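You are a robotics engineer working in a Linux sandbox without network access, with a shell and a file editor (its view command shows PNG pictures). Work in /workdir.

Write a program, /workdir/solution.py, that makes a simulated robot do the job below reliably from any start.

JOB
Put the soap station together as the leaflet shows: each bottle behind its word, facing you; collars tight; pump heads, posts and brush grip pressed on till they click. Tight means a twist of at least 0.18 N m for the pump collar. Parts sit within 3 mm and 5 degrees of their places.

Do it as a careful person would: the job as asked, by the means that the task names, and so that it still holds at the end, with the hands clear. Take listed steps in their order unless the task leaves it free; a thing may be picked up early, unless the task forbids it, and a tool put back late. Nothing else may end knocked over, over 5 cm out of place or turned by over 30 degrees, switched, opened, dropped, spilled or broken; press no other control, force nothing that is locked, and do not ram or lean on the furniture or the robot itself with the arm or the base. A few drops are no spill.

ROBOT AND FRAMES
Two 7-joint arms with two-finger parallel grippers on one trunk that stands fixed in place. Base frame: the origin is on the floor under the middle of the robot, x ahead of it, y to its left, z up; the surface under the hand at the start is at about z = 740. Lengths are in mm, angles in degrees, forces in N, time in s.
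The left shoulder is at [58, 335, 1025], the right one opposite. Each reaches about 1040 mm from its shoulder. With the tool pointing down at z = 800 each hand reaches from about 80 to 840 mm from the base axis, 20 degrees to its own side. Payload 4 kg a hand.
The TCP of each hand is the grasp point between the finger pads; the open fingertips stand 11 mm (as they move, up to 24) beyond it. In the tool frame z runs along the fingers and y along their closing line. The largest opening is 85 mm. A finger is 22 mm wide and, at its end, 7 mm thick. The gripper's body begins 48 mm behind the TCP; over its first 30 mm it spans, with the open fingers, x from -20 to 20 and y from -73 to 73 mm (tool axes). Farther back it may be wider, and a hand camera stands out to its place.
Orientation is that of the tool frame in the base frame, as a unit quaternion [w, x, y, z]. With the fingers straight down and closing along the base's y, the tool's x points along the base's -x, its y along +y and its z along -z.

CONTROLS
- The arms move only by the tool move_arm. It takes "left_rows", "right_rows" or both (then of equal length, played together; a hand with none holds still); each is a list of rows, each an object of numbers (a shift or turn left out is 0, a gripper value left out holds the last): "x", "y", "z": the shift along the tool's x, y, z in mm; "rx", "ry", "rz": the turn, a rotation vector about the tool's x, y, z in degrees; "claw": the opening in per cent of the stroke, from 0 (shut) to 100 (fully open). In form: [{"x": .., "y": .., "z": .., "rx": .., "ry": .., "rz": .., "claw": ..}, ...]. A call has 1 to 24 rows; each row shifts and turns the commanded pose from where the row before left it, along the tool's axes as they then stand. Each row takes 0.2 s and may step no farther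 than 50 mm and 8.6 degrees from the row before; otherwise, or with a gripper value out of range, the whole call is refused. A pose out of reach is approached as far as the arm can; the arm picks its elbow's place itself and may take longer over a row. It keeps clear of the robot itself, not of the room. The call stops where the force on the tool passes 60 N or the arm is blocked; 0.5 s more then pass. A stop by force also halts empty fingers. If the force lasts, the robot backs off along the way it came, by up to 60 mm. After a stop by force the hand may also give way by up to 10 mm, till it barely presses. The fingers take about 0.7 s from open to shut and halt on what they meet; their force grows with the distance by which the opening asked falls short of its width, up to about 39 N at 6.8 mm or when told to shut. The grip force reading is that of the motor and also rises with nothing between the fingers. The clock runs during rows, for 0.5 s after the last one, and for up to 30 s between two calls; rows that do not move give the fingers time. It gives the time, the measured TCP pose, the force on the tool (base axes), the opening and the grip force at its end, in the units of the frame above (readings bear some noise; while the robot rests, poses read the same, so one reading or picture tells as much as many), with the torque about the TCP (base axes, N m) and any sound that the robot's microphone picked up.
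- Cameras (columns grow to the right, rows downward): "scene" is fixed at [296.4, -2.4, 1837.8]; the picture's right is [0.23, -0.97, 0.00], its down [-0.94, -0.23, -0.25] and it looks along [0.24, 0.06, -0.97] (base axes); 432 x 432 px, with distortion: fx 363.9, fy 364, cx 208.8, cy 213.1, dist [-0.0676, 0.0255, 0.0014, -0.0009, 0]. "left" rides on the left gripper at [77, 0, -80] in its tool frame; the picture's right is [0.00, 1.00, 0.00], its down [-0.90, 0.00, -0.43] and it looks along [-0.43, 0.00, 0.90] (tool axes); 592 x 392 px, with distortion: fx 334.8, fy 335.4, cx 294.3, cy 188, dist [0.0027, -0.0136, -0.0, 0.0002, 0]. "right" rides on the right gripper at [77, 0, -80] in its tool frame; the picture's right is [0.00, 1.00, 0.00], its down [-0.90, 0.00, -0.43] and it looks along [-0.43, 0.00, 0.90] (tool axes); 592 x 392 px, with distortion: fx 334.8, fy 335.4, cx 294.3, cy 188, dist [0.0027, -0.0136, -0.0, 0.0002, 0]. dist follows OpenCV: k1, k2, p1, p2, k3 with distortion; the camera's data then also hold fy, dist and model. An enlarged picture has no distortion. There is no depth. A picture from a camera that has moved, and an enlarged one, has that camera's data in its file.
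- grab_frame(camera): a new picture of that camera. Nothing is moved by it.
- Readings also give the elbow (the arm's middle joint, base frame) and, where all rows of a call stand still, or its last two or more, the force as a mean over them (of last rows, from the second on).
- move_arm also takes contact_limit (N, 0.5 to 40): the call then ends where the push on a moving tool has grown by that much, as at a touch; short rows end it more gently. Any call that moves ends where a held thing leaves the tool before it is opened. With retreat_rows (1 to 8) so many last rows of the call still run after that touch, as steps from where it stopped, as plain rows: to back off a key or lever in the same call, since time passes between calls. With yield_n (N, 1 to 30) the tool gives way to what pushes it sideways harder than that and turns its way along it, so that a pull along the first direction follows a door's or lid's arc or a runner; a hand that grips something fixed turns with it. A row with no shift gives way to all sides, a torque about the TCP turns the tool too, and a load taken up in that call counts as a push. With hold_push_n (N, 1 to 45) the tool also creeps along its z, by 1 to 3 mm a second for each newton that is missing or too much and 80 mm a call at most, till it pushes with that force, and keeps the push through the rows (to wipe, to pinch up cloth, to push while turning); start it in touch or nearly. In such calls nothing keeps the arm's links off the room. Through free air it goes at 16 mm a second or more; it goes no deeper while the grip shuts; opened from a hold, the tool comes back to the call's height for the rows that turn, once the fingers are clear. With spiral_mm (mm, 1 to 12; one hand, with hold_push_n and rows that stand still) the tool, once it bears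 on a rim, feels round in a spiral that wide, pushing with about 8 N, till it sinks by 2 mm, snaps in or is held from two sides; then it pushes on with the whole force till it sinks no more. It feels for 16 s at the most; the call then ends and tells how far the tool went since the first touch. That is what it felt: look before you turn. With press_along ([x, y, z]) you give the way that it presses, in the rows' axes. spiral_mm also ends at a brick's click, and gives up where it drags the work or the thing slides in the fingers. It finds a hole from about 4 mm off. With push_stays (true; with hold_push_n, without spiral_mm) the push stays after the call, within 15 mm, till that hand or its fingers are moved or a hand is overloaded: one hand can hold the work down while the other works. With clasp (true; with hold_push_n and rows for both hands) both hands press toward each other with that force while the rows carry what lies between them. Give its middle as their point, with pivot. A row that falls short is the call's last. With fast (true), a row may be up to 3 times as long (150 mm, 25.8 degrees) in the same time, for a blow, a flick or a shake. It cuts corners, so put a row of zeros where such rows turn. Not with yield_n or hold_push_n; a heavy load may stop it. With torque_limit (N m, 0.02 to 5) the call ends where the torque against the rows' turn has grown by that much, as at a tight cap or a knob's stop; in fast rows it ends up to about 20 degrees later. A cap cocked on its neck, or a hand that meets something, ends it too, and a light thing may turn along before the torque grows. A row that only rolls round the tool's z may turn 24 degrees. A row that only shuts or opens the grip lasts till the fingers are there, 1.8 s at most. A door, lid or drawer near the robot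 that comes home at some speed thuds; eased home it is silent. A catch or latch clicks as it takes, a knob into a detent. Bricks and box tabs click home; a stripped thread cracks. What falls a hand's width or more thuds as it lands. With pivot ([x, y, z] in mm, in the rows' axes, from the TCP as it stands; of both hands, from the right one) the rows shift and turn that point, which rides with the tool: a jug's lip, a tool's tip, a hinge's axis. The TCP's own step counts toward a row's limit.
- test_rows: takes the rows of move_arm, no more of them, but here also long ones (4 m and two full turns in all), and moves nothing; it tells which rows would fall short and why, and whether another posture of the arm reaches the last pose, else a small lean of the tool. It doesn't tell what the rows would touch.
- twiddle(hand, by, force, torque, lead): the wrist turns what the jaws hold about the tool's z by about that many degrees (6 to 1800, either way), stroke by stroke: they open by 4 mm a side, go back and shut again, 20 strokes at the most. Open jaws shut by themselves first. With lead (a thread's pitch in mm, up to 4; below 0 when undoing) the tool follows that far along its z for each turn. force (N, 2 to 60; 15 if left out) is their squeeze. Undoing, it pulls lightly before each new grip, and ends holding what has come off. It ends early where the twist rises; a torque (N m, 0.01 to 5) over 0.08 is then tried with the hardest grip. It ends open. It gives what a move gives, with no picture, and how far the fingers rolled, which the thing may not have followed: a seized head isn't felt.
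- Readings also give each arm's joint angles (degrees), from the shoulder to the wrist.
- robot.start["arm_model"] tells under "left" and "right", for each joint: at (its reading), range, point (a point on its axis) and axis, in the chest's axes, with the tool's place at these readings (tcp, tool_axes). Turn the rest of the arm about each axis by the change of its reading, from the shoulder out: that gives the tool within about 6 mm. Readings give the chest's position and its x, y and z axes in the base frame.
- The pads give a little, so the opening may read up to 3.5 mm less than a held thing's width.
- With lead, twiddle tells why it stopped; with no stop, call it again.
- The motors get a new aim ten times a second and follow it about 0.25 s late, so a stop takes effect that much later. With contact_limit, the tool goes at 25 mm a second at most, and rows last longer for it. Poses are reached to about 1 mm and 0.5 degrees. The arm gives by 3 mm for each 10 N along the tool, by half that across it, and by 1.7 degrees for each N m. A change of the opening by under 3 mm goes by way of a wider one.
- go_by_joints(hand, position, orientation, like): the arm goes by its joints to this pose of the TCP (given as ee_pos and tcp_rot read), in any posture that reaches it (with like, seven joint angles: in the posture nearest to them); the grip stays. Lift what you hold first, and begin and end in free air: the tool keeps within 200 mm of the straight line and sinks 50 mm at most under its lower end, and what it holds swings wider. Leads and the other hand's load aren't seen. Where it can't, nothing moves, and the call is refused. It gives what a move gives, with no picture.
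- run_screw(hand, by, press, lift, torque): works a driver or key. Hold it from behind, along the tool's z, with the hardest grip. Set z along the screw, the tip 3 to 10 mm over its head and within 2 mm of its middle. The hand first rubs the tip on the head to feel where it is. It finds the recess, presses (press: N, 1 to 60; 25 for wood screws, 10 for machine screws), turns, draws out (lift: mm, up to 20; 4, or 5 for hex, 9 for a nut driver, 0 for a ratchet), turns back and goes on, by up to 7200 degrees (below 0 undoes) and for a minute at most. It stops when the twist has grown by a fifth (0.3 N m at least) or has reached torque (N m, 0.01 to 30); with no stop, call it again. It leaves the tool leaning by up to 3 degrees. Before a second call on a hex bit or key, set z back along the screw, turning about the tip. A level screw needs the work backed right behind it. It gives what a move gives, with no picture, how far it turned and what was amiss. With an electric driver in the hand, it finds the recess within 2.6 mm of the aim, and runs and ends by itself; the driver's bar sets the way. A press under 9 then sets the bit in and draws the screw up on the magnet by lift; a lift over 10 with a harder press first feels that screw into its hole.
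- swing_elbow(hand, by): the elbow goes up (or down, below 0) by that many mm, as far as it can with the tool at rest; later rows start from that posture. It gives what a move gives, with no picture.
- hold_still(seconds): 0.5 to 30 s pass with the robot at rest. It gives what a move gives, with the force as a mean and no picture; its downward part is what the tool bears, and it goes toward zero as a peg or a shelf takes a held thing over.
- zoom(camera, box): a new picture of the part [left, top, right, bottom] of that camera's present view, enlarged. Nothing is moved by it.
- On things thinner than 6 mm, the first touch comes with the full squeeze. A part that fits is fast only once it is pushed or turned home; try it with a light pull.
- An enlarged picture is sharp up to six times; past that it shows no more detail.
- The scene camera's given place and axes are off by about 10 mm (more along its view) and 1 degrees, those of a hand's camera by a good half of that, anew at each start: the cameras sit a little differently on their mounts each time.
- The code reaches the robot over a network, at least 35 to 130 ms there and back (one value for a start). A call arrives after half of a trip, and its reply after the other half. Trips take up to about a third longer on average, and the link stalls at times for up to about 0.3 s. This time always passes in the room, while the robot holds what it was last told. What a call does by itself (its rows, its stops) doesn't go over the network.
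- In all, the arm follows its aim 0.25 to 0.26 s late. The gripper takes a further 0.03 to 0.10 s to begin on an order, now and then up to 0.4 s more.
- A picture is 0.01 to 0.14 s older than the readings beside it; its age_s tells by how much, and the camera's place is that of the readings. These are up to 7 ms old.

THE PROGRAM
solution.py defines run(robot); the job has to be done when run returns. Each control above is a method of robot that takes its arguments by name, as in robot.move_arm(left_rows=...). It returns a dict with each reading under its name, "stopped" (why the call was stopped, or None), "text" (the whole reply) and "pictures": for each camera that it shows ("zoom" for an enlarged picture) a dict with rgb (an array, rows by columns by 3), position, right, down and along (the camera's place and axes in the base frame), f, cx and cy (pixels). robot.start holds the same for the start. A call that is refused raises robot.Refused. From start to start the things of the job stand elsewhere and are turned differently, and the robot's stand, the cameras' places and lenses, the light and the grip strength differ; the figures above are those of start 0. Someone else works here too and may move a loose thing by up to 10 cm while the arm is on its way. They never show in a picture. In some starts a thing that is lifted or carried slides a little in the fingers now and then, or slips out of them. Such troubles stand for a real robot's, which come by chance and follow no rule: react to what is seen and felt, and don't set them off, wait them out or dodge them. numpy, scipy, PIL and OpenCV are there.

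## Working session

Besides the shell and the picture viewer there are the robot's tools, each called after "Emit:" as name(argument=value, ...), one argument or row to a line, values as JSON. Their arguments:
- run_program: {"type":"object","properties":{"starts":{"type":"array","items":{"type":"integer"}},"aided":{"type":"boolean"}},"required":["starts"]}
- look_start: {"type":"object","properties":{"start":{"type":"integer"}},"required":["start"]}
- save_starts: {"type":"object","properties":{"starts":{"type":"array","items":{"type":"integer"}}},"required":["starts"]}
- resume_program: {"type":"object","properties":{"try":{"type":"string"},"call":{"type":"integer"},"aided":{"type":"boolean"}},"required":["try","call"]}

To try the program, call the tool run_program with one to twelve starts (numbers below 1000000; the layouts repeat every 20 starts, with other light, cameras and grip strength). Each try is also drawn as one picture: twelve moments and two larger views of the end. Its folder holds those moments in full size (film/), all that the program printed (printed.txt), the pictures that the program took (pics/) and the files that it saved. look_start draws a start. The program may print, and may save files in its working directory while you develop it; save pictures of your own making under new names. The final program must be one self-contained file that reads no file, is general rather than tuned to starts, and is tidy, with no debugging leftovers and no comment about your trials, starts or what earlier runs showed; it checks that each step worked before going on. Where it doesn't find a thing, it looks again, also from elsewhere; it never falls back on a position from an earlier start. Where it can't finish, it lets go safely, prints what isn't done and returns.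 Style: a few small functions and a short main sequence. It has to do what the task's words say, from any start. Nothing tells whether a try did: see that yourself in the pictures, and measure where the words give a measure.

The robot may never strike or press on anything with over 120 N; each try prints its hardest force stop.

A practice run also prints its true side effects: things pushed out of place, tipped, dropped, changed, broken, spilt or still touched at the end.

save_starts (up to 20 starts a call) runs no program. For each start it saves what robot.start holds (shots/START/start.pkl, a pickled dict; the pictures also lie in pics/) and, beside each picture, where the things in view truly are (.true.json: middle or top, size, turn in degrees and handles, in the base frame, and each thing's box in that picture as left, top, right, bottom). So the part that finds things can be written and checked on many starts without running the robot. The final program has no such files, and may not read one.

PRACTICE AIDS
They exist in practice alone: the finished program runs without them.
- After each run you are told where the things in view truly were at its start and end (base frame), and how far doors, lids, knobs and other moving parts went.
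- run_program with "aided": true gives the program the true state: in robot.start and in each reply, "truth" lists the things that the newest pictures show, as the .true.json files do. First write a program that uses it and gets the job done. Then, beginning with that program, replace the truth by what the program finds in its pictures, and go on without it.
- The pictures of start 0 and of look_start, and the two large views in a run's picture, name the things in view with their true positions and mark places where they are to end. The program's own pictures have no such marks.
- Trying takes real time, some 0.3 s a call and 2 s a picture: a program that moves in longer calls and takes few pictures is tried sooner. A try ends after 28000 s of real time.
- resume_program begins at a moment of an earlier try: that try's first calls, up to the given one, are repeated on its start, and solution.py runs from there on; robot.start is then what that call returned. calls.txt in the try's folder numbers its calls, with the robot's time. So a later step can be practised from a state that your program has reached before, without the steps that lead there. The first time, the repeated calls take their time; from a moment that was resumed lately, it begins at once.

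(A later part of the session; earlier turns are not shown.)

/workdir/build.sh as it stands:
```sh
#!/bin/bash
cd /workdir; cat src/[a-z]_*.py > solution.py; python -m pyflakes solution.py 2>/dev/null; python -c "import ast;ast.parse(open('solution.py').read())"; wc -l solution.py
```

View /tmp/m.png

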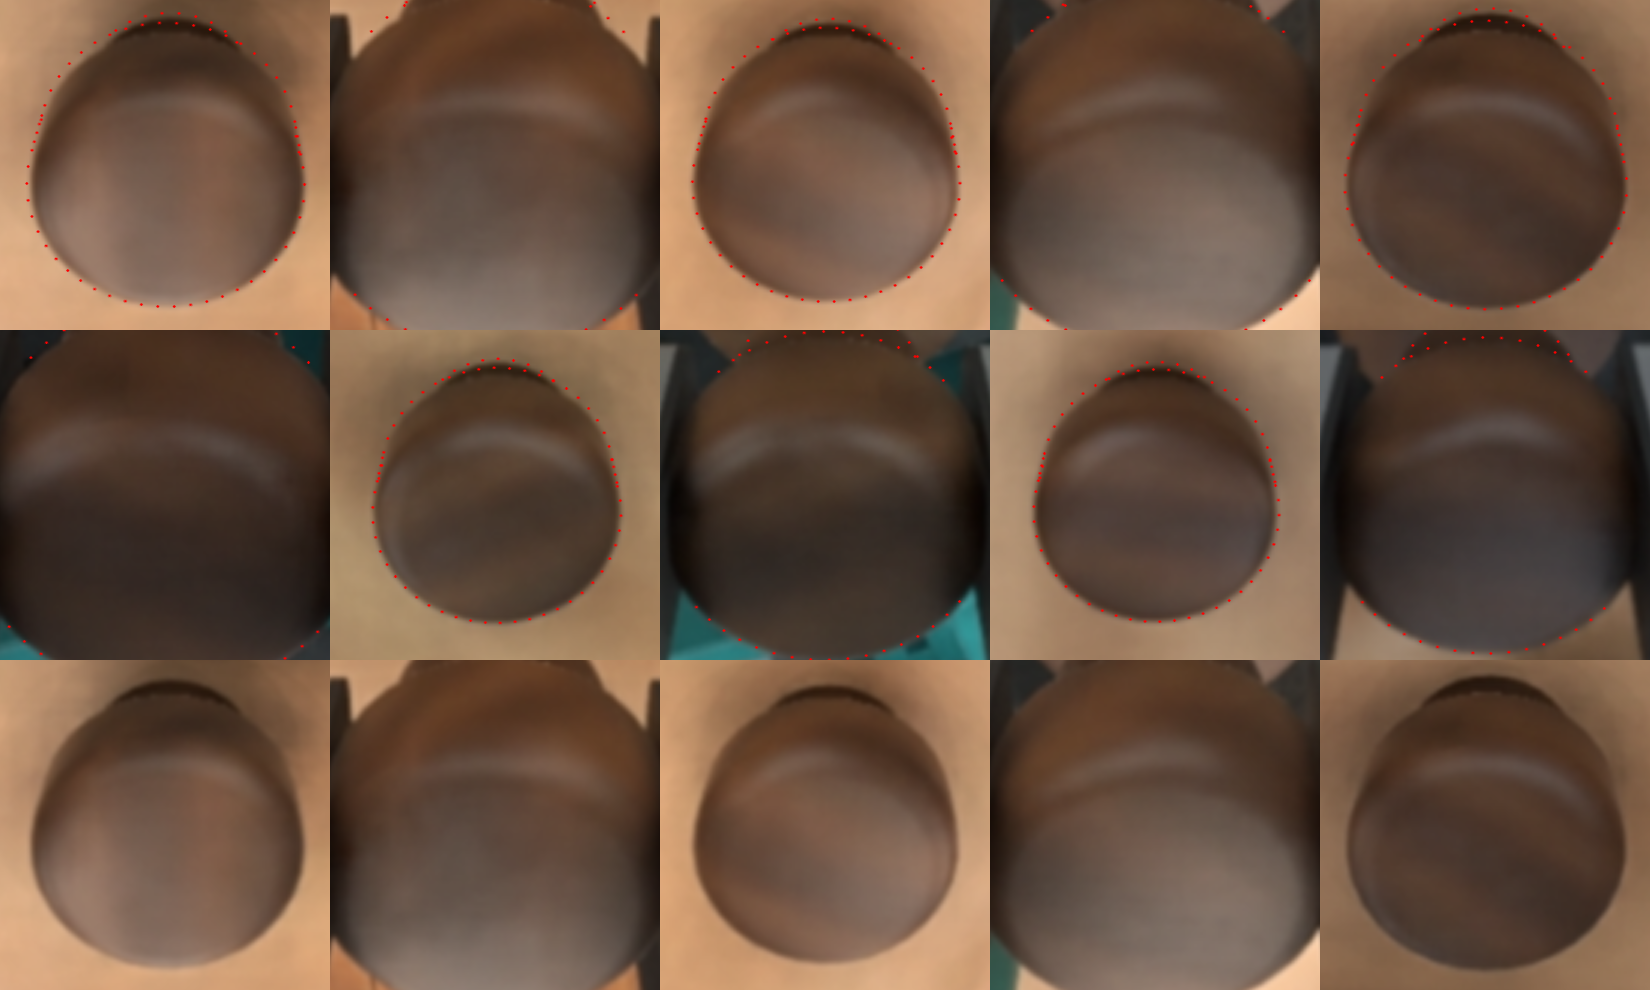

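```bash
cd /workdir && ./build.sh && wc -l src/*.py && cat src/a_shapes.py src/b_parts.py
```

```text
1328 solution.py
  187 src/a_shapes.py
  107 src/b_parts.py
  159 src/c_see.py
   89 src/d_find.py
  132 src/e_arm.py
  223 src/f_bench.py
  116 src/g_plan.py
  282 src/h_job.py
   33 src/z_dev.py
 1328 total
"""Put the soap station together with two arms and their hand cameras.

Every thing is a small solid model. The models are matched to the pictures to find the things,
and the same models give the clearance for choosing grasps. Lengths are mm, angles degrees.
"""
import functools
import itertools

import cv2
import numpy as np
from numpy.linalg import inv, norm
from scipy.spatial.transform import Rotation

TABLE = 740.0


class Unfinished(Exception):
    """A step can't be done."""


# ---------------------------------------------------------------- poses

def pose(at=(0, 0, 0), yaw=0.0, pitch=0.0):
    cy, sy, cp, sp = (f(np.radians(a)) for a in (yaw, pitch) for f in (np.cos, np.sin))
    return np.array([[cy * cp, -sy, cy * sp, at[0]], [sy * cp, cy, sy * sp, at[1]],
                     [-sp, 0, cp, at[2]], [0, 0, 0, 1]])


def nudge(step):
    """The pose of a shift and a rotation vector, six numbers."""
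    T = pose(step[:3])
    T[:3, :3] = Rotation.from_rotvec(step[3:], degrees=True).as_matrix()
    return T


def step_of(T):
    return np.r_[T[:3, 3], Rotation.from_matrix(T[:3, :3]).as_rotvec(degrees=True)]


def apply(T, points):
    return np.asarray(points, float) @ T[:3, :3].T + T[:3, 3]


def raised(T, height):
    return pose((0, 0, height)) @ T


def yaw_of(T):
    return np.degrees(np.arctan2(-T[0, 1], T[1, 1]))


def lean_of(T):
    """The angle between the pose's z axis and the upward vertical."""
    return np.degrees(np.arccos(T[2, 2].clip(-1, 1)))


def wrap(angle):
    return (angle + 180) % 360 - 180


# ---------------------------------------------------------------- shapes

def box(x0, x1, y0, y1, z0, z1, corner=0.0, fillet=0.0):
    return (x0 + x1) / 2, (y0 + y1) / 2, (x1 - x0) / 2, (y1 - y0) / 2, z0, z1, corner, fillet, 1


def disc(radius, z0, z1, x=0.0, y=0.0, fillet=0.0):
    return x, y, radius, radius, z0, z1, radius, fillet, 1


def cut(solid):
    """The solid as a hollow, open at the top."""
    return *solid[:-1], -1


def bore(solid):
    """The solid as a hollow, open at the foot."""
    return *solid[:-1], -2


def outline(x, y, a, b, corner, spacing):
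    """Points round a rounded rectangle, with their outward normals."""
    points, normals = [], []
    for quarter, (along, across) in enumerate([(b, a), (a, b)] * 2):
        count = int(np.ceil(2 * (along - corner) / spacing))
        side = np.c_[np.full(count, across), (along - corner) * ((2 * np.arange(count) + 1) / count - 1)]
        arc = max(5, int(1.6 * corner / spacing)) if corner > 2 else 1
        angles = (np.arange(arc) + 0.5) * np.pi / 2 / arc
        fan = np.c_[np.cos(angles), np.sin(angles)]
        turn = pose(yaw=90 * quarter)[:2, :2].T
        points.append(np.r_[side, [across - corner, along - corner] + corner * fan] @ turn + (x, y))
        normals.append(np.r_[np.tile([1, 0], (count, 1)), fan] @ turn)
    return np.concatenate(points), np.concatenate(normals)


def rounded(a, b, radius):
    """Signed distance from a rounded corner, given those from its two faces."""
    a, b = a + radius, b + radius
    return np.hypot(np.maximum(a, 0), np.maximum(b, 0)) + np.minimum(np.maximum(a, b), 0) - radius


class Shape:
    """Upright rounded boxes, added and cut in their order. The origin is the middle of the foot."""

    def __init__(self, *solids):
        self.solids = np.array(solids, float)
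        self.spacing = 2 + self.solids[:, 2:4].max() / 50
        self.outlines = [outline(*s[:4], s[6], self.spacing) for s in self.solids]
        self.skin = np.concatenate([self.hoops(s) for s in self.solids if s[8] > 0])
        self.radius = norm(self.skin[:, :2], axis=1).max()
        self.height = self.skin[:, 2].max()
        self.middle = (self.skin.min(0) + self.skin.max(0)) / 2
        self.span = norm(self.skin - self.middle, axis=1).max()

    @staticmethod
    def hoops(solid):
        ring = outline(*solid[:4], solid[6], 14)[0]
        heights = np.linspace(solid[4], solid[5], int((solid[5] - solid[4]) / 20) + 2)
        return np.c_[np.tile(ring, (len(heights), 1)), heights.repeat(len(ring))]

    def distance(self, points):
        """Signed distance of the points from the surface."""
        x, y, a, b, z0, z1, corner, fillet, sign = self.solids.T[:, :, None]
        flat = rounded(abs(points[:, 0] - x) - a, abs(points[:, 1] - y) - b, corner)
        below, above = z0 - points[:, 2] - 1e3 * (sign == -2), points[:, 2] - z1 - 1e3 * (sign == -1)
        whole = rounded(flat, np.maximum(below, above), fillet)
        total = np.inf
        for each, added in zip(whole, sign[:, 0] > 0):
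            total = np.minimum(total, each) if added else np.maximum(total, -each)
        return total

    def edges(self, eye):
        """Rims and contours as they may show from eye: points and their directions."""
        points, directions = [], []
        for solid, (ring, normal) in zip(self.solids, self.outlines):
            z0, z1, _, fillet = solid[4:8]
            facing = ((eye[:2] - ring) * normal).sum(1)
            for z, up in ((z1, 1), (z0, -1)):
                slope = np.arctan(-up * facing / (eye[2] - z))
                keep = slope > -0.1 if fillet > 1.5 else np.ones(len(ring), bool)
                slope = np.where(slope > 0, slope, np.pi / 4 * (fillet <= 1.5))
                rim = np.c_[ring - fillet * (1 - np.cos(slope))[:, None] * normal,
                            z - up * fillet * (1 - np.sin(slope))]
                points.append(rim[keep])
                directions.append(np.c_[-normal[:, 1], normal[:, 0], 0 * slope][keep])
            heights = np.arange(z0 + fillet + 2, z1 - fillet - 1, self.spacing)
            for spot in self.contour(solid, eye):
                points.append(np.c_[np.tile(spot, (len(heights), 1)), heights])
                directions.append(np.tile([0, 0, 1], (len(heights), 1)))
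        return np.concatenate(points), np.concatenate(directions)

    @staticmethod
    def contour(solid, eye):
        """The two spots of a solid's outline that rays from eye just touch."""
        middle, corner = solid[:2], solid[6]
        hubs = middle + (solid[2:4] - corner) * [[1, 1], [1, -1], [-1, -1], [-1, 1]]
        rays = (hubs - eye[:2]) @ [1, 1j]
        if (abs(eye[:2] - middle) < solid[2:4] + 1).all():
            return []
        spots = []
        for side in (1, -1):
            touch = rays * np.exp(1j * side * np.arcsin(corner / abs(rays)))
            k = np.argmax(side * np.angle(touch / rays.mean()))
            out = 1j * side * touch[k] / abs(touch[k])
            spots.append(hubs[k] + corner * np.array([out.real, out.imag]))
        return spots


def fingertip(opening):
    """How far the fingertips stand beyond the TCP."""
    return 24 - 57 * (1 - np.cos(np.arcsin(opening / 114 - 0.087)))


def fingers(opening):
    """Both fingers with their links, as solids in the tool frame."""
    tip, half = fingertip(opening), opening / 2
    parts = [(11, half, half + 8, tip - 38, tip), (11, half + 5, half + 15, tip - 38, tip - 12),
             (13, half + 3, half + 21, tip - 46, tip - 36), (14, half + 3, half + 32, tip - 60, tip - 44),
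             (19, 18 + half / 4, 42 + half * 0.75, tip - 70, tip - 58), (19, 18 + half / 4, 53 + half / 2, -75, tip - 70)]
    return [box(-x, x, *sorted((side * y0, side * y1)), z0, z1) for x, y0, y1, z0, z1 in parts for side in (1, -1)]


@functools.lru_cache(None)
def hand(opening):
    """The whole hand with camera and wrist, in the tool frame."""
    return Shape(*fingers(opening), box(-20, 20, -25, 25, -78, -48), box(-30, 30, -70, 70, -100, -75),
                 disc(45, -200, -90), box(52, 102, -23, 23, -110, -68))


# ---------------------------------------------------------------- the parts

class Kind(Shape):
    """A shape with its colour, the turn after which it looks the same, and how it is held and seated.

    grip: height of the fingertips on it; width: between the fingers; grip_yaws: ways the fingers may close;
    holder: height of its foot in its holder; leans: how far it may have tipped over, if it fell;
    entry: how far above its seat it first meets its place; click: it has to be pressed till it clicks;
    worded: one face bears a word.
    """

    def __init__(self, *solids, colour, grip, width, period=0, grip_yaws=range(0, 360, 20), grip_at=(0, 0),
                 holder=0, leans=(), entry=0, click=False, worded=False):
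        super().__init__(*solids)
        self.colour, self.period, self.holder, self.leans, self.worded = colour, period, holder, leans, worded
        self.grip, self.width, self.grip_yaws, self.grip_at = grip, width, grip_yaws, grip_at
        self.entry, self.click = entry, click

    def resting(self, lean=0, level=0):
        """Its pose on a level above the table, tipped over by lean, with its middle over the origin."""
        T = pose(pitch=lean) @ pose((0, 0, -self.height / 2))
        return raised(T, TABLE + level - apply(T, self.skin)[:, 2].min())


def bottle(colour):
    return Kind(box(-26, 26, -26, 26, 0, 94, corner=4, fillet=4), disc(12.5, 94, 110), cut(disc(9.5, 90, 110)),
                colour=colour, period=90, grip=66, width=52, grip_yaws=(0, 90, 180, 270), leans=(90,), entry=22, worded=True)


ACROSS = (90, 270)
BASE = Kind(box(-152, 152, -65, 65, 0, 34), cut(box(-147.5, 20.2, -60.2, 34.2, 12, 34)),
            cut(box(24.8, 79.3, -40.2, 14.2, 12, 34)), cut(box(91, 145.5, -40.2, 14.2, 12, 34)),
            disc(29.3, 12, 21, -105.2, -13), cut(disc(26, 12, 21, -105.2, -13)),
            disc(4, 34, 48, -138.1, 52), disc(4, 34, 48, 1.9, 52),
            colour="grey", period=360, grip=14, width=5, grip_yaws=ACROSS, grip_at=(22.5, -4))
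GRATE = Kind(box(-34, 34, -45, 45, 0, 6), *(cut(box(-28, 28, y - 2.8, y + 2.8, 0, 6)) for y in np.arange(-2.5, 3) * 13.7),
             box(-12, 12, -6, 6, 6, 28), colour="teal", period=180, grip=9, width=24, grip_yaws=ACROSS, entry=22)
DIVIDER = Kind(box(-3, 3, -46, 46, 0, 62), colour="teal", period=180, grip=30, width=6, grip_yaws=ACROSS,
               holder=12, entry=22)
BRUSH = Kind(disc(24, 0, 18, fillet=2), disc(25, 18, 33, fillet=1), disc(5, 33, 44), colour="brown",
             grip=15, width=50, leans=(90,), entry=9)
GRIP = Kind(disc(13, 0, 12), disc(18, 12, 32, fillet=4), colour="brown",
            grip=4, width=36, leans=(90, 180), entry=11, click=True)
WHITE, TEAL = bottle("white"), bottle("teal")
INSERT = Kind(disc(2.5, 0, 58), disc(8, 58, 86), disc(12.5, 86, 88), disc(7, 88, 102), disc(4.5, 102, 120),
              colour="steel", grip=91, width=14, holder=10, leans=(83.4,), entry=86)
COLLAR = Kind(disc(16.5, 0, 18, fillet=1), cut(disc(7.7, 0, 18)), colour="steel",
              grip=2.5, width=34, leans=(90,), entry=42)
HEAD = Kind(disc(12.5, 0, 19, fillet=2), box(-3, 3, -40, -11, 11, 17, corner=3, fillet=3), colour="black", period=360,
            grip=2.5, width=25, grip_yaws=(70, 80, 90, 100, 110, 250, 260, 270, 280, 290), entry=12, click=True)
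POST = Kind(disc(7.5, 0, 105), disc(4, 105, 118), colour="steel",
            grip=75, width=15, holder=12, leans=(90,), entry=14, click=True)
RAIL = Kind(box(-83, 83, -9, 9, 0, 12, corner=2, fillet=1), cut(disc(4.5, 0, 12, -70)), cut(disc(4.5, 0, 12, 70)),
            colour="teal", period=180, grip=2.5, width=18, grip_yaws=(0, 180), entry=13)

FOOTPRINT, TURNING_CIRCLE = Shape(BASE.solids[0]), Shape(disc(166, 0, 34))
HOLDER = Shape(box(-68, 68, -40, 40, 0, 8), box(-58, 58, -28, 28, 8, 96))
BOARD = Shape(box(-54, 117, -50, 50, 0, 12), box(-40, 40, -14, 14, 12, 26), box(74, 99, -46, 46, 12, 26))
LEAFLET = Shape(box(0, 300, -215, 215, -60, 2))

# The leaflet's steps in their order: name, kind, and its seat in the frame of the base.
STEPS = [("sponge grate", GRATE, (-16.15, -13, 12)), ("sponge divider", DIVIDER, (-60, -13, 12)),
         ("brush head", BRUSH, (-105.2, -13, 12)), ("brush grip", GRIP, (-105.2, -13, 45)),
         ("HANDS bottle", WHITE, (52.1, -13, 12)), ("DISHES bottle", TEAL, (118.2, -13, 12)),
         ("DISHES insert", INSERT, (118.2, -13, 36)), ("HANDS insert", INSERT, (52.1, -13, 36)),
         ("DISHES collar", COLLAR, (118.2, -13, 114)), ("HANDS collar", COLLAR, (52.1, -13, 114)),
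         ("DISHES pump head", HEAD, (118.2, -13, 144)), ("HANDS pump head", HEAD, (52.1, -13, 144)),
         ("left post", POST, (-138.1, 52, 34)), ("right post", POST, (1.9, 52, 34)),
         ("cloth rail", RAIL, (-68.1, 52, 139))]


class Thing:
    def __init__(self, kind, T):
        self.kind, self.T = kind, T

    @property
    def skin(self):
        return apply(self.T, self.kind.skin)

    @property
    def upright(self):
        return lean_of(self.T) < 30

    def distance(self, points):
        return self.kind.distance(apply(inv(self.T), points))

    def gap(self, others, most=30.0):
        """The room between this thing and the nearest of the others."""
        skin = self.skin
        for other in nearby(skin, others, most):
            most = min(most, other.distance(skin).min(), self.distance(other.skin).min())
        return most


def nearby(points, things, within):
    low, high = points.min(0, initial=1e4), points.max(0, initial=-1e4)
    for thing in things:
        middle = apply(thing.T, thing.kind.middle)
        if norm(middle - middle.clip(low, high)) < thing.kind.span + within:
            yield thing


def clearance(points, things, most=30.0):
    """Distance of each point from the nearest of the things."""
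    return np.min([np.full(len(points), most), *(thing.distance(points) for thing in nearby(points, things, most))], axis=0)
```

```bash
cd /workdir && cat src/c_see.py src/d_find.py
```

```text
# ---------------------------------------------------------------- seeing

# Ranges of log(R/G), log(G/B) and log(G), each counted from the table's own colour.
COLOURS = {"table": ((-0.07, 0.07), (-0.07, 0.07), (-0.35, 0.3)),
           "teal": ((-9, -0.55), (-0.45, -0.15), (-2, 1)),
           "grey": ((-0.38, -0.22), (-0.36, -0.22), (-1.2, 0.05)),
           "white": ((-0.3, -0.15), (-0.32, -0.15), (0.2, 2)),
           "steel": ((-0.3, -0.14), (-0.33, -0.16), (-0.15, 2)),
           "black": ((-0.33, -0.15), (-0.35, -0.15), (-9, -0.4)),
           "brown": ((-0.08, 0.3), (-0.18, 0.03), (-1.6, -0.35))}


def camera_pose(picture):
    T = pose(picture["position"])
    T[:3, :3] = Rotation.from_matrix(np.c_[picture["right"], picture["down"], picture["along"]]).as_matrix()
    return T


class View:
    """A hand camera's picture without distortion. The fingers are masked out."""

    def __init__(self, picture, arm):
        self.arm, self.tool, self.told = arm, arm.T, camera_pose(picture)
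        self.K = np.array([[picture["f"], 0, picture["cx"]], [0, picture.get("fy", picture["f"]), picture["cy"]], [0, 0, 1]])
        size = picture["rgb"].shape[1::-1]
        maps = cv2.initUndistortRectifyMap(self.K, np.array(picture.get("dist", [0.0] * 5)), None, self.K, size, cv2.CV_32FC1)
        rgb = cv2.remap(picture["rgb"].astype(np.float32), *maps, cv2.INTER_CUBIC, borderMode=cv2.BORDER_REPLICATE)
        self.image = np.log(cv2.GaussianBlur(rgb, (0, 0), 0.7).clip(0) + 20)
        self.free = self.beside(Thing(Shape(*fingers(arm.opening)), arm.T), 4)
        self.free[[0, 1, -2, -1]] = self.free[:, [0, 1, -2, -1]] = 0
        red, green, blue = np.log(cv2.GaussianBlur(rgb, (0, 0), 1).clip(0) + 4).transpose(2, 0, 1)
        wooden = (abs(red - green - 0.24) < 0.14) & (abs(green - blue - 0.3) < 0.14) & (green > 4.2)
        self.tones = [tone - np.median(tone[wooden] if wooden.any() else tone) for tone in (red - green, green - blue, green)]

    @property
    def T(self):
        return self.told @ self.arm.camera_error

    def project(self, points):
        q = apply(inv(self.T), points) @ self.K.T
        return q[..., :2] / q[..., 2:].clip(1)

    @staticmethod
    def read(image, pixels):
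        return cv2.remap(image, np.float32(pixels), None, cv2.INTER_LINEAR)

    def colour(self, name):
        outside = [np.maximum(low - tone, tone - high) / margin
                   for tone, (low, high), margin in zip(self.tones, COLOURS[name], (0.08, 0.08, 0.2))]
        return (1 - np.max(outside, axis=0)).clip(0, 1)

    def beside(self, thing, margin):
        """A mask of the pixels that lie farther than margin from the thing."""
        mask = np.ones(self.image.shape[:2], np.float32)
        for solid in thing.kind.solids[thing.kind.solids[:, 8] > 0]:
            corners = self.project(apply(thing.T, Shape.hoops(solid))).clip(-9000, 9000)
            cv2.fillConvexPoly(mask, cv2.convexHull(corners.round().astype(np.int32)), 0)
        return cv2.erode(mask, np.ones((2 * margin + 1,) * 2))

    def level_edges(self):
        """How clear an edge is at each pixel, as a vector at twice its angle on a level plane."""
        image = cv2.GaussianBlur(self.image, (0, 0), 350 / (self.T[2, 3] - TABLE))
        across, down = (cv2.Sobel(image, -1, *order, scale=1 / 8) for order in ((1, 0), (0, 1)))
        rows, columns = np.indices(image.shape[:2], np.float32)[..., None]
        plane = np.complex64(self.K @ self.T[:2, :3].T @ (1, 1j))
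        doubled = ((across * (plane[0] - columns * plane[2]) + down * (plane[1] - rows * plane[2])) ** 2).sum(2)
        strength = (across ** 2 + down ** 2).sum(2)
        return doubled / (abs(doubled) + 1e-6) * strength / (strength + 0.001)

    def shows(self, points, things):
        """Which points lie in the picture with neither a finger nor one of the things before them."""
        seen = self.read(self.free, self.project(points)[None])[0] > 0.99
        seen[seen] = unhidden(points[seen], self.T[:3, 3], things)
        return seen

    def snap(self, T, points, directions, reach):
        """Seek an edge across the model's at each point; give the points with one, its pixel and its normal."""
        pixels = self.project(apply(T, points))
        along = self.project(apply(T, points + 0.2 * directions)) - pixels
        normal = along[:, ::-1] * (1, -1) / norm(along, axis=1, keepdims=True).clip(1e-9)
        offsets = np.arange(-reach - 1, reach + 1.1, 0.5)
        track = pixels[:, None] + offsets[:, None] * normal[:, None]
        strip = sum(self.read(self.image, track + side * normal[:, None, ::-1] * (1, -1)) for side in (-1.5, 0, 1.5)) / 3
        slope = norm(strip[:, 2:] - strip[:, :-2], axis=2) * (self.read(self.free, track)[:, 1:-1] > 0.99)
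        before, peak, after = slope[:, :-2], slope[:, 1:-1], slope[:, 2:]
        merit = (peak > np.maximum(before, after)) * (peak > 0.025) * np.sqrt(peak) * np.exp(-(offsets[2:-2] / reach) ** 2)
        best = np.arange(len(points)), merit.argmax(1)
        bend = (before + after - 2 * peak)[best].clip(None, -1e-6)
        shift = offsets[2:-2][best[1]] + 0.25 * (before - after)[best] / bend
        found = merit[best] > 0
        return points[found], (pixels + shift[:, None] * normal)[found], normal[found]


def unhidden(points, eye, things):
    """March from each point to the eye and tell which ways pass through nothing."""
    rays = (eye - points) / norm(eye - points, axis=1, keepdims=True)
    gone, free = np.full(len(points), 1.0), np.ones(len(points), bool)
    for _ in range(24):
        going = np.flatnonzero(free & (gone < 220))
        if not len(going):
            break
        gap = clearance(points[going] + gone[going, None] * rays[going], things)
        free[going] = gap > -0.25
        gone[going] += np.maximum(gap, 1 + gone[going] / 8)
    return free


def visible_edges(thing, view, others):
    """The thing's edges that the view can show, in the thing's own frame."""
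    points, directions = thing.kind.edges(apply(inv(thing.T), view.T[:3, 3]))
    seen = view.shows(apply(thing.T, points), [thing, *others])
    seen &= apply(thing.T, points)[:, 2] > TABLE - 3
    return points[seen], directions[seen]


FLAT = (20, 20, 0, 0, 0, 10)


def robust_solve(misses, x, scale):
    """Gauss-Newton steps that keep both the misses and x small; far misses count little."""
    for _ in range(4):
        now = misses(x)
        slopes = np.array([misses(x + step) - now for step in 1e-4 * np.eye(len(x))]) / 1e-4
        weighted = slopes / (1 + (now / scale) ** 2)
        x = x - np.linalg.solve(weighted @ slopes.T + 4 * np.eye(len(x)), weighted @ now + 4 * x)
    return x


def fit(thing, views, others=(), reach=8, freedom=FLAT, frame=None, calibrate=False):
    """Move the thing till its edges lie on those in the views; return the share that do, or nan if it is hidden.

    freedom: how far it may have shifted and turned along the axes of frame (the room's, at the thing, if left out).
    With calibrate, the error of the camera's mount is found along with it.
    """
    start, error = thing.T, views[0].arm.camera_error
    frame = pose(start[:3, 3]) if frame is None else frame
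    spread = np.r_[freedom, (10, 10, 10, 1, 1, 1) if calibrate else ()]

    def misses(x):
        thing.T = frame @ nudge(x[:6] * spread[:6]) @ inv(frame) @ start
        if calibrate:
            views[0].arm.camera_error = error @ nudge(x[6:] * spread[6:])
        return np.concatenate([((view.project(apply(thing.T, points)) - pixels) * normal).sum(1)
                               for view, points, pixels, normal in matches])

    x = np.zeros(len(spread))
    for turn, width in enumerate(np.geomspace(reach, 2, 4 if reach < 12 else 6)):
        if turn % 2 == 0:
            edges = [(view, *visible_edges(thing, view, others)) for view in views]
            if sum(len(points) for _, points, _ in edges) < 20:
                return np.nan
        matches = [(view, *view.snap(thing.T, points, directions, width)) for view, points, directions in edges if len(points)]
        if sum(len(match[1]) for match in matches) < 12:
            return 0.0
        x = robust_solve(misses, x, width / 4)
        share = (abs(misses(x)) < 1).sum() / sum(len(points) for _, points, _ in edges)
    return share


class Mosaic:
    """Views laid over each other on level planes, where only what lies at that height agrees."""

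    CELL = 2.0

    def __init__(self, views, low, high):
        self.views, self.low = views, complex(*low)
        self.size = tuple(int(n) for n in (np.array(high) - low) / self.CELL)
        self.masks = [view.free for view in views]
        self.edges = [view.level_edges() for view in views]

    def explain(self, thing):
        """Leave the thing's pixels out from now on."""
        self.masks = [mask * view.beside(thing, 2) for mask, view in zip(self.masks, self.views)]

    def layers(self, heights, colour):
        """At each height: the share of views that show the colour, and their mean edge."""
        stacks = [np.dstack([np.ones_like(mask), view.colour(colour), edges.real, edges.imag]) * mask[..., None]
                  for view, mask, edges in zip(self.views, self.masks, self.edges)]
        for z in heights:
            plane = np.array([[self.CELL, 0, self.low.real], [0, self.CELL, self.low.imag], [0, 0, z], [0, 0, 1]])
            total = sum(cv2.warpPerspective(stack, view.K @ inv(view.T)[:3] @ plane, self.size, flags=cv2.INTER_LINEAR | cv2.WARP_INVERSE_MAP)
                        for view, stack in zip(self.views, stacks))
            total /= total[..., :1] + 0.3
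            yield total[..., 1].copy(), total[..., 2] + 1j * total[..., 3]

    def offsets(self, shifts):
        """Shifts, given as x + iy, as steps through a flattened layer."""
        return (np.round(shifts.imag / self.CELL) * self.size[0] + np.round(shifts.real / self.CELL)).astype(np.int32)

    def spots(self, cells):
        return self.low + self.CELL * (cells % self.size[0] + 1j * (cells // self.size[0]))

    def search(self, kind, rest, area=True):
        """Scores and poses, best first, for a thing that stands or lies as rest does but for its place and yaw."""
        rims, inward, heights = top_rims(Thing(kind, rest))
        levels, counts = np.unique(heights, return_counts=True)
        layers = list(self.layers(levels, kind.colour))
        width, least = (45, 0.6) if kind.radius > 100 else (9, 0.12)
        likely = (cv2.blur(layers[counts.argmax()][0], (width, width)) > least) & area
        cells = np.flatnonzero(likely).astype(np.int32)
        yaws = np.arange(0, 360 if lean_of(rest) > 30 else kind.period or 1, max(2, 200 / kind.span))
        scores = np.zeros((len(yaws), len(cells)))
        for score, turn in zip(scores, np.exp(1j * np.radians(yaws))):
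            coloured = edged = 0
            for z, (share, edges) in zip(levels, layers):
                rim, normal = rims[heights == z] * turn, inward[heights == z] * turn
                coloured += share.take(self.offsets(rim + 2.5 * normal)[:, None] + cells, mode="clip").sum(0)
                edged += (np.complex64(normal.conj() ** 2) @ edges.take(self.offsets(rim)[:, None] + cells, mode="clip")).real
            score[:] = coloured * edged / len(rims) ** 2
        best, spots, found = scores.max(0), self.spots(cells), []
        while len(found) < 8 and best.max(initial=0) > 0.05:
            k = best.argmax()
            found.append((best[k], pose((spots[k].real, spots[k].imag, 0), yaws[scores[:, k].argmax()]) @ rest))
            best[abs(spots - spots[k]) < 20] = 0
        return found

    def table(self):
        """The share of views that show bare table, and a mask of the table with all that stands in its midst."""
        share = next(self.layers([TABLE], "table"))[0]
        bare = cv2.morphologyEx(np.uint8(share > 0.35), cv2.MORPH_OPEN, np.ones((5, 5)))
        return share, cv2.morphologyEx(np.pad(bare, 50), cv2.MORPH_CLOSE, np.ones((91, 91)))[50:-50, 50:-50] > 0


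def top_rims(thing):
    """Up to some 80 points of the outlines seen from above and their inward normals, both as x + iy, and their heights."""
    eye = thing.T[:3, 3] + (0, 0, 3000)
    points, directions = thing.kind.edges(apply(inv(thing.T), eye))
    points, directions = apply(thing.T, points), directions @ thing.T[:3, :3].T
    keep = unhidden(points, eye, [thing]) & (abs(directions[:, 2]) < 0.5) & (thing.distance(points + (0, 0, 8)) > 0.7)
    keep = np.random.default_rng(0).permutation(np.flatnonzero(keep))[:80]
    points, normals = points[keep], np.cross((0, 0, 1), directions[keep])
    normals *= np.sign(thing.distance(points - normals - (0, 0, 1)) - thing.distance(points + normals - (0, 0, 1)))[:, None]
    return points[:, :2] @ (1, 1j), normals[:, :2] @ (1, 1j), 2 * np.round(points[:, 2] / 2)


def lettering(bottle, views, others):
    """How the band with the word stands out on the bottle's front, in the best view of it; nan if none shows it."""
    strips = [[(x, -26, z) for x in range(-19, 20, 2)] for z in (46, 48, 50, 58, 60, 62, 70, 72, 74)]
    points, best, mark = apply(bottle.T, strips), 250, np.nan
    for view in views:
        pixels = view.project(points)
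        area = cv2.contourArea(np.float32(pixels[[0, 0, -1, -1], [0, -1, -1, 0]]))
        if area > best and view.shows(points.reshape(-1, 3), [bottle, *others]).all():
            below, band, above = view.read(view.image, pixels)[..., 0].reshape(3, 3, -1).mean(1)
            best, mark = area, abs(np.median(band - (below + above) / 2))
    return mark
```

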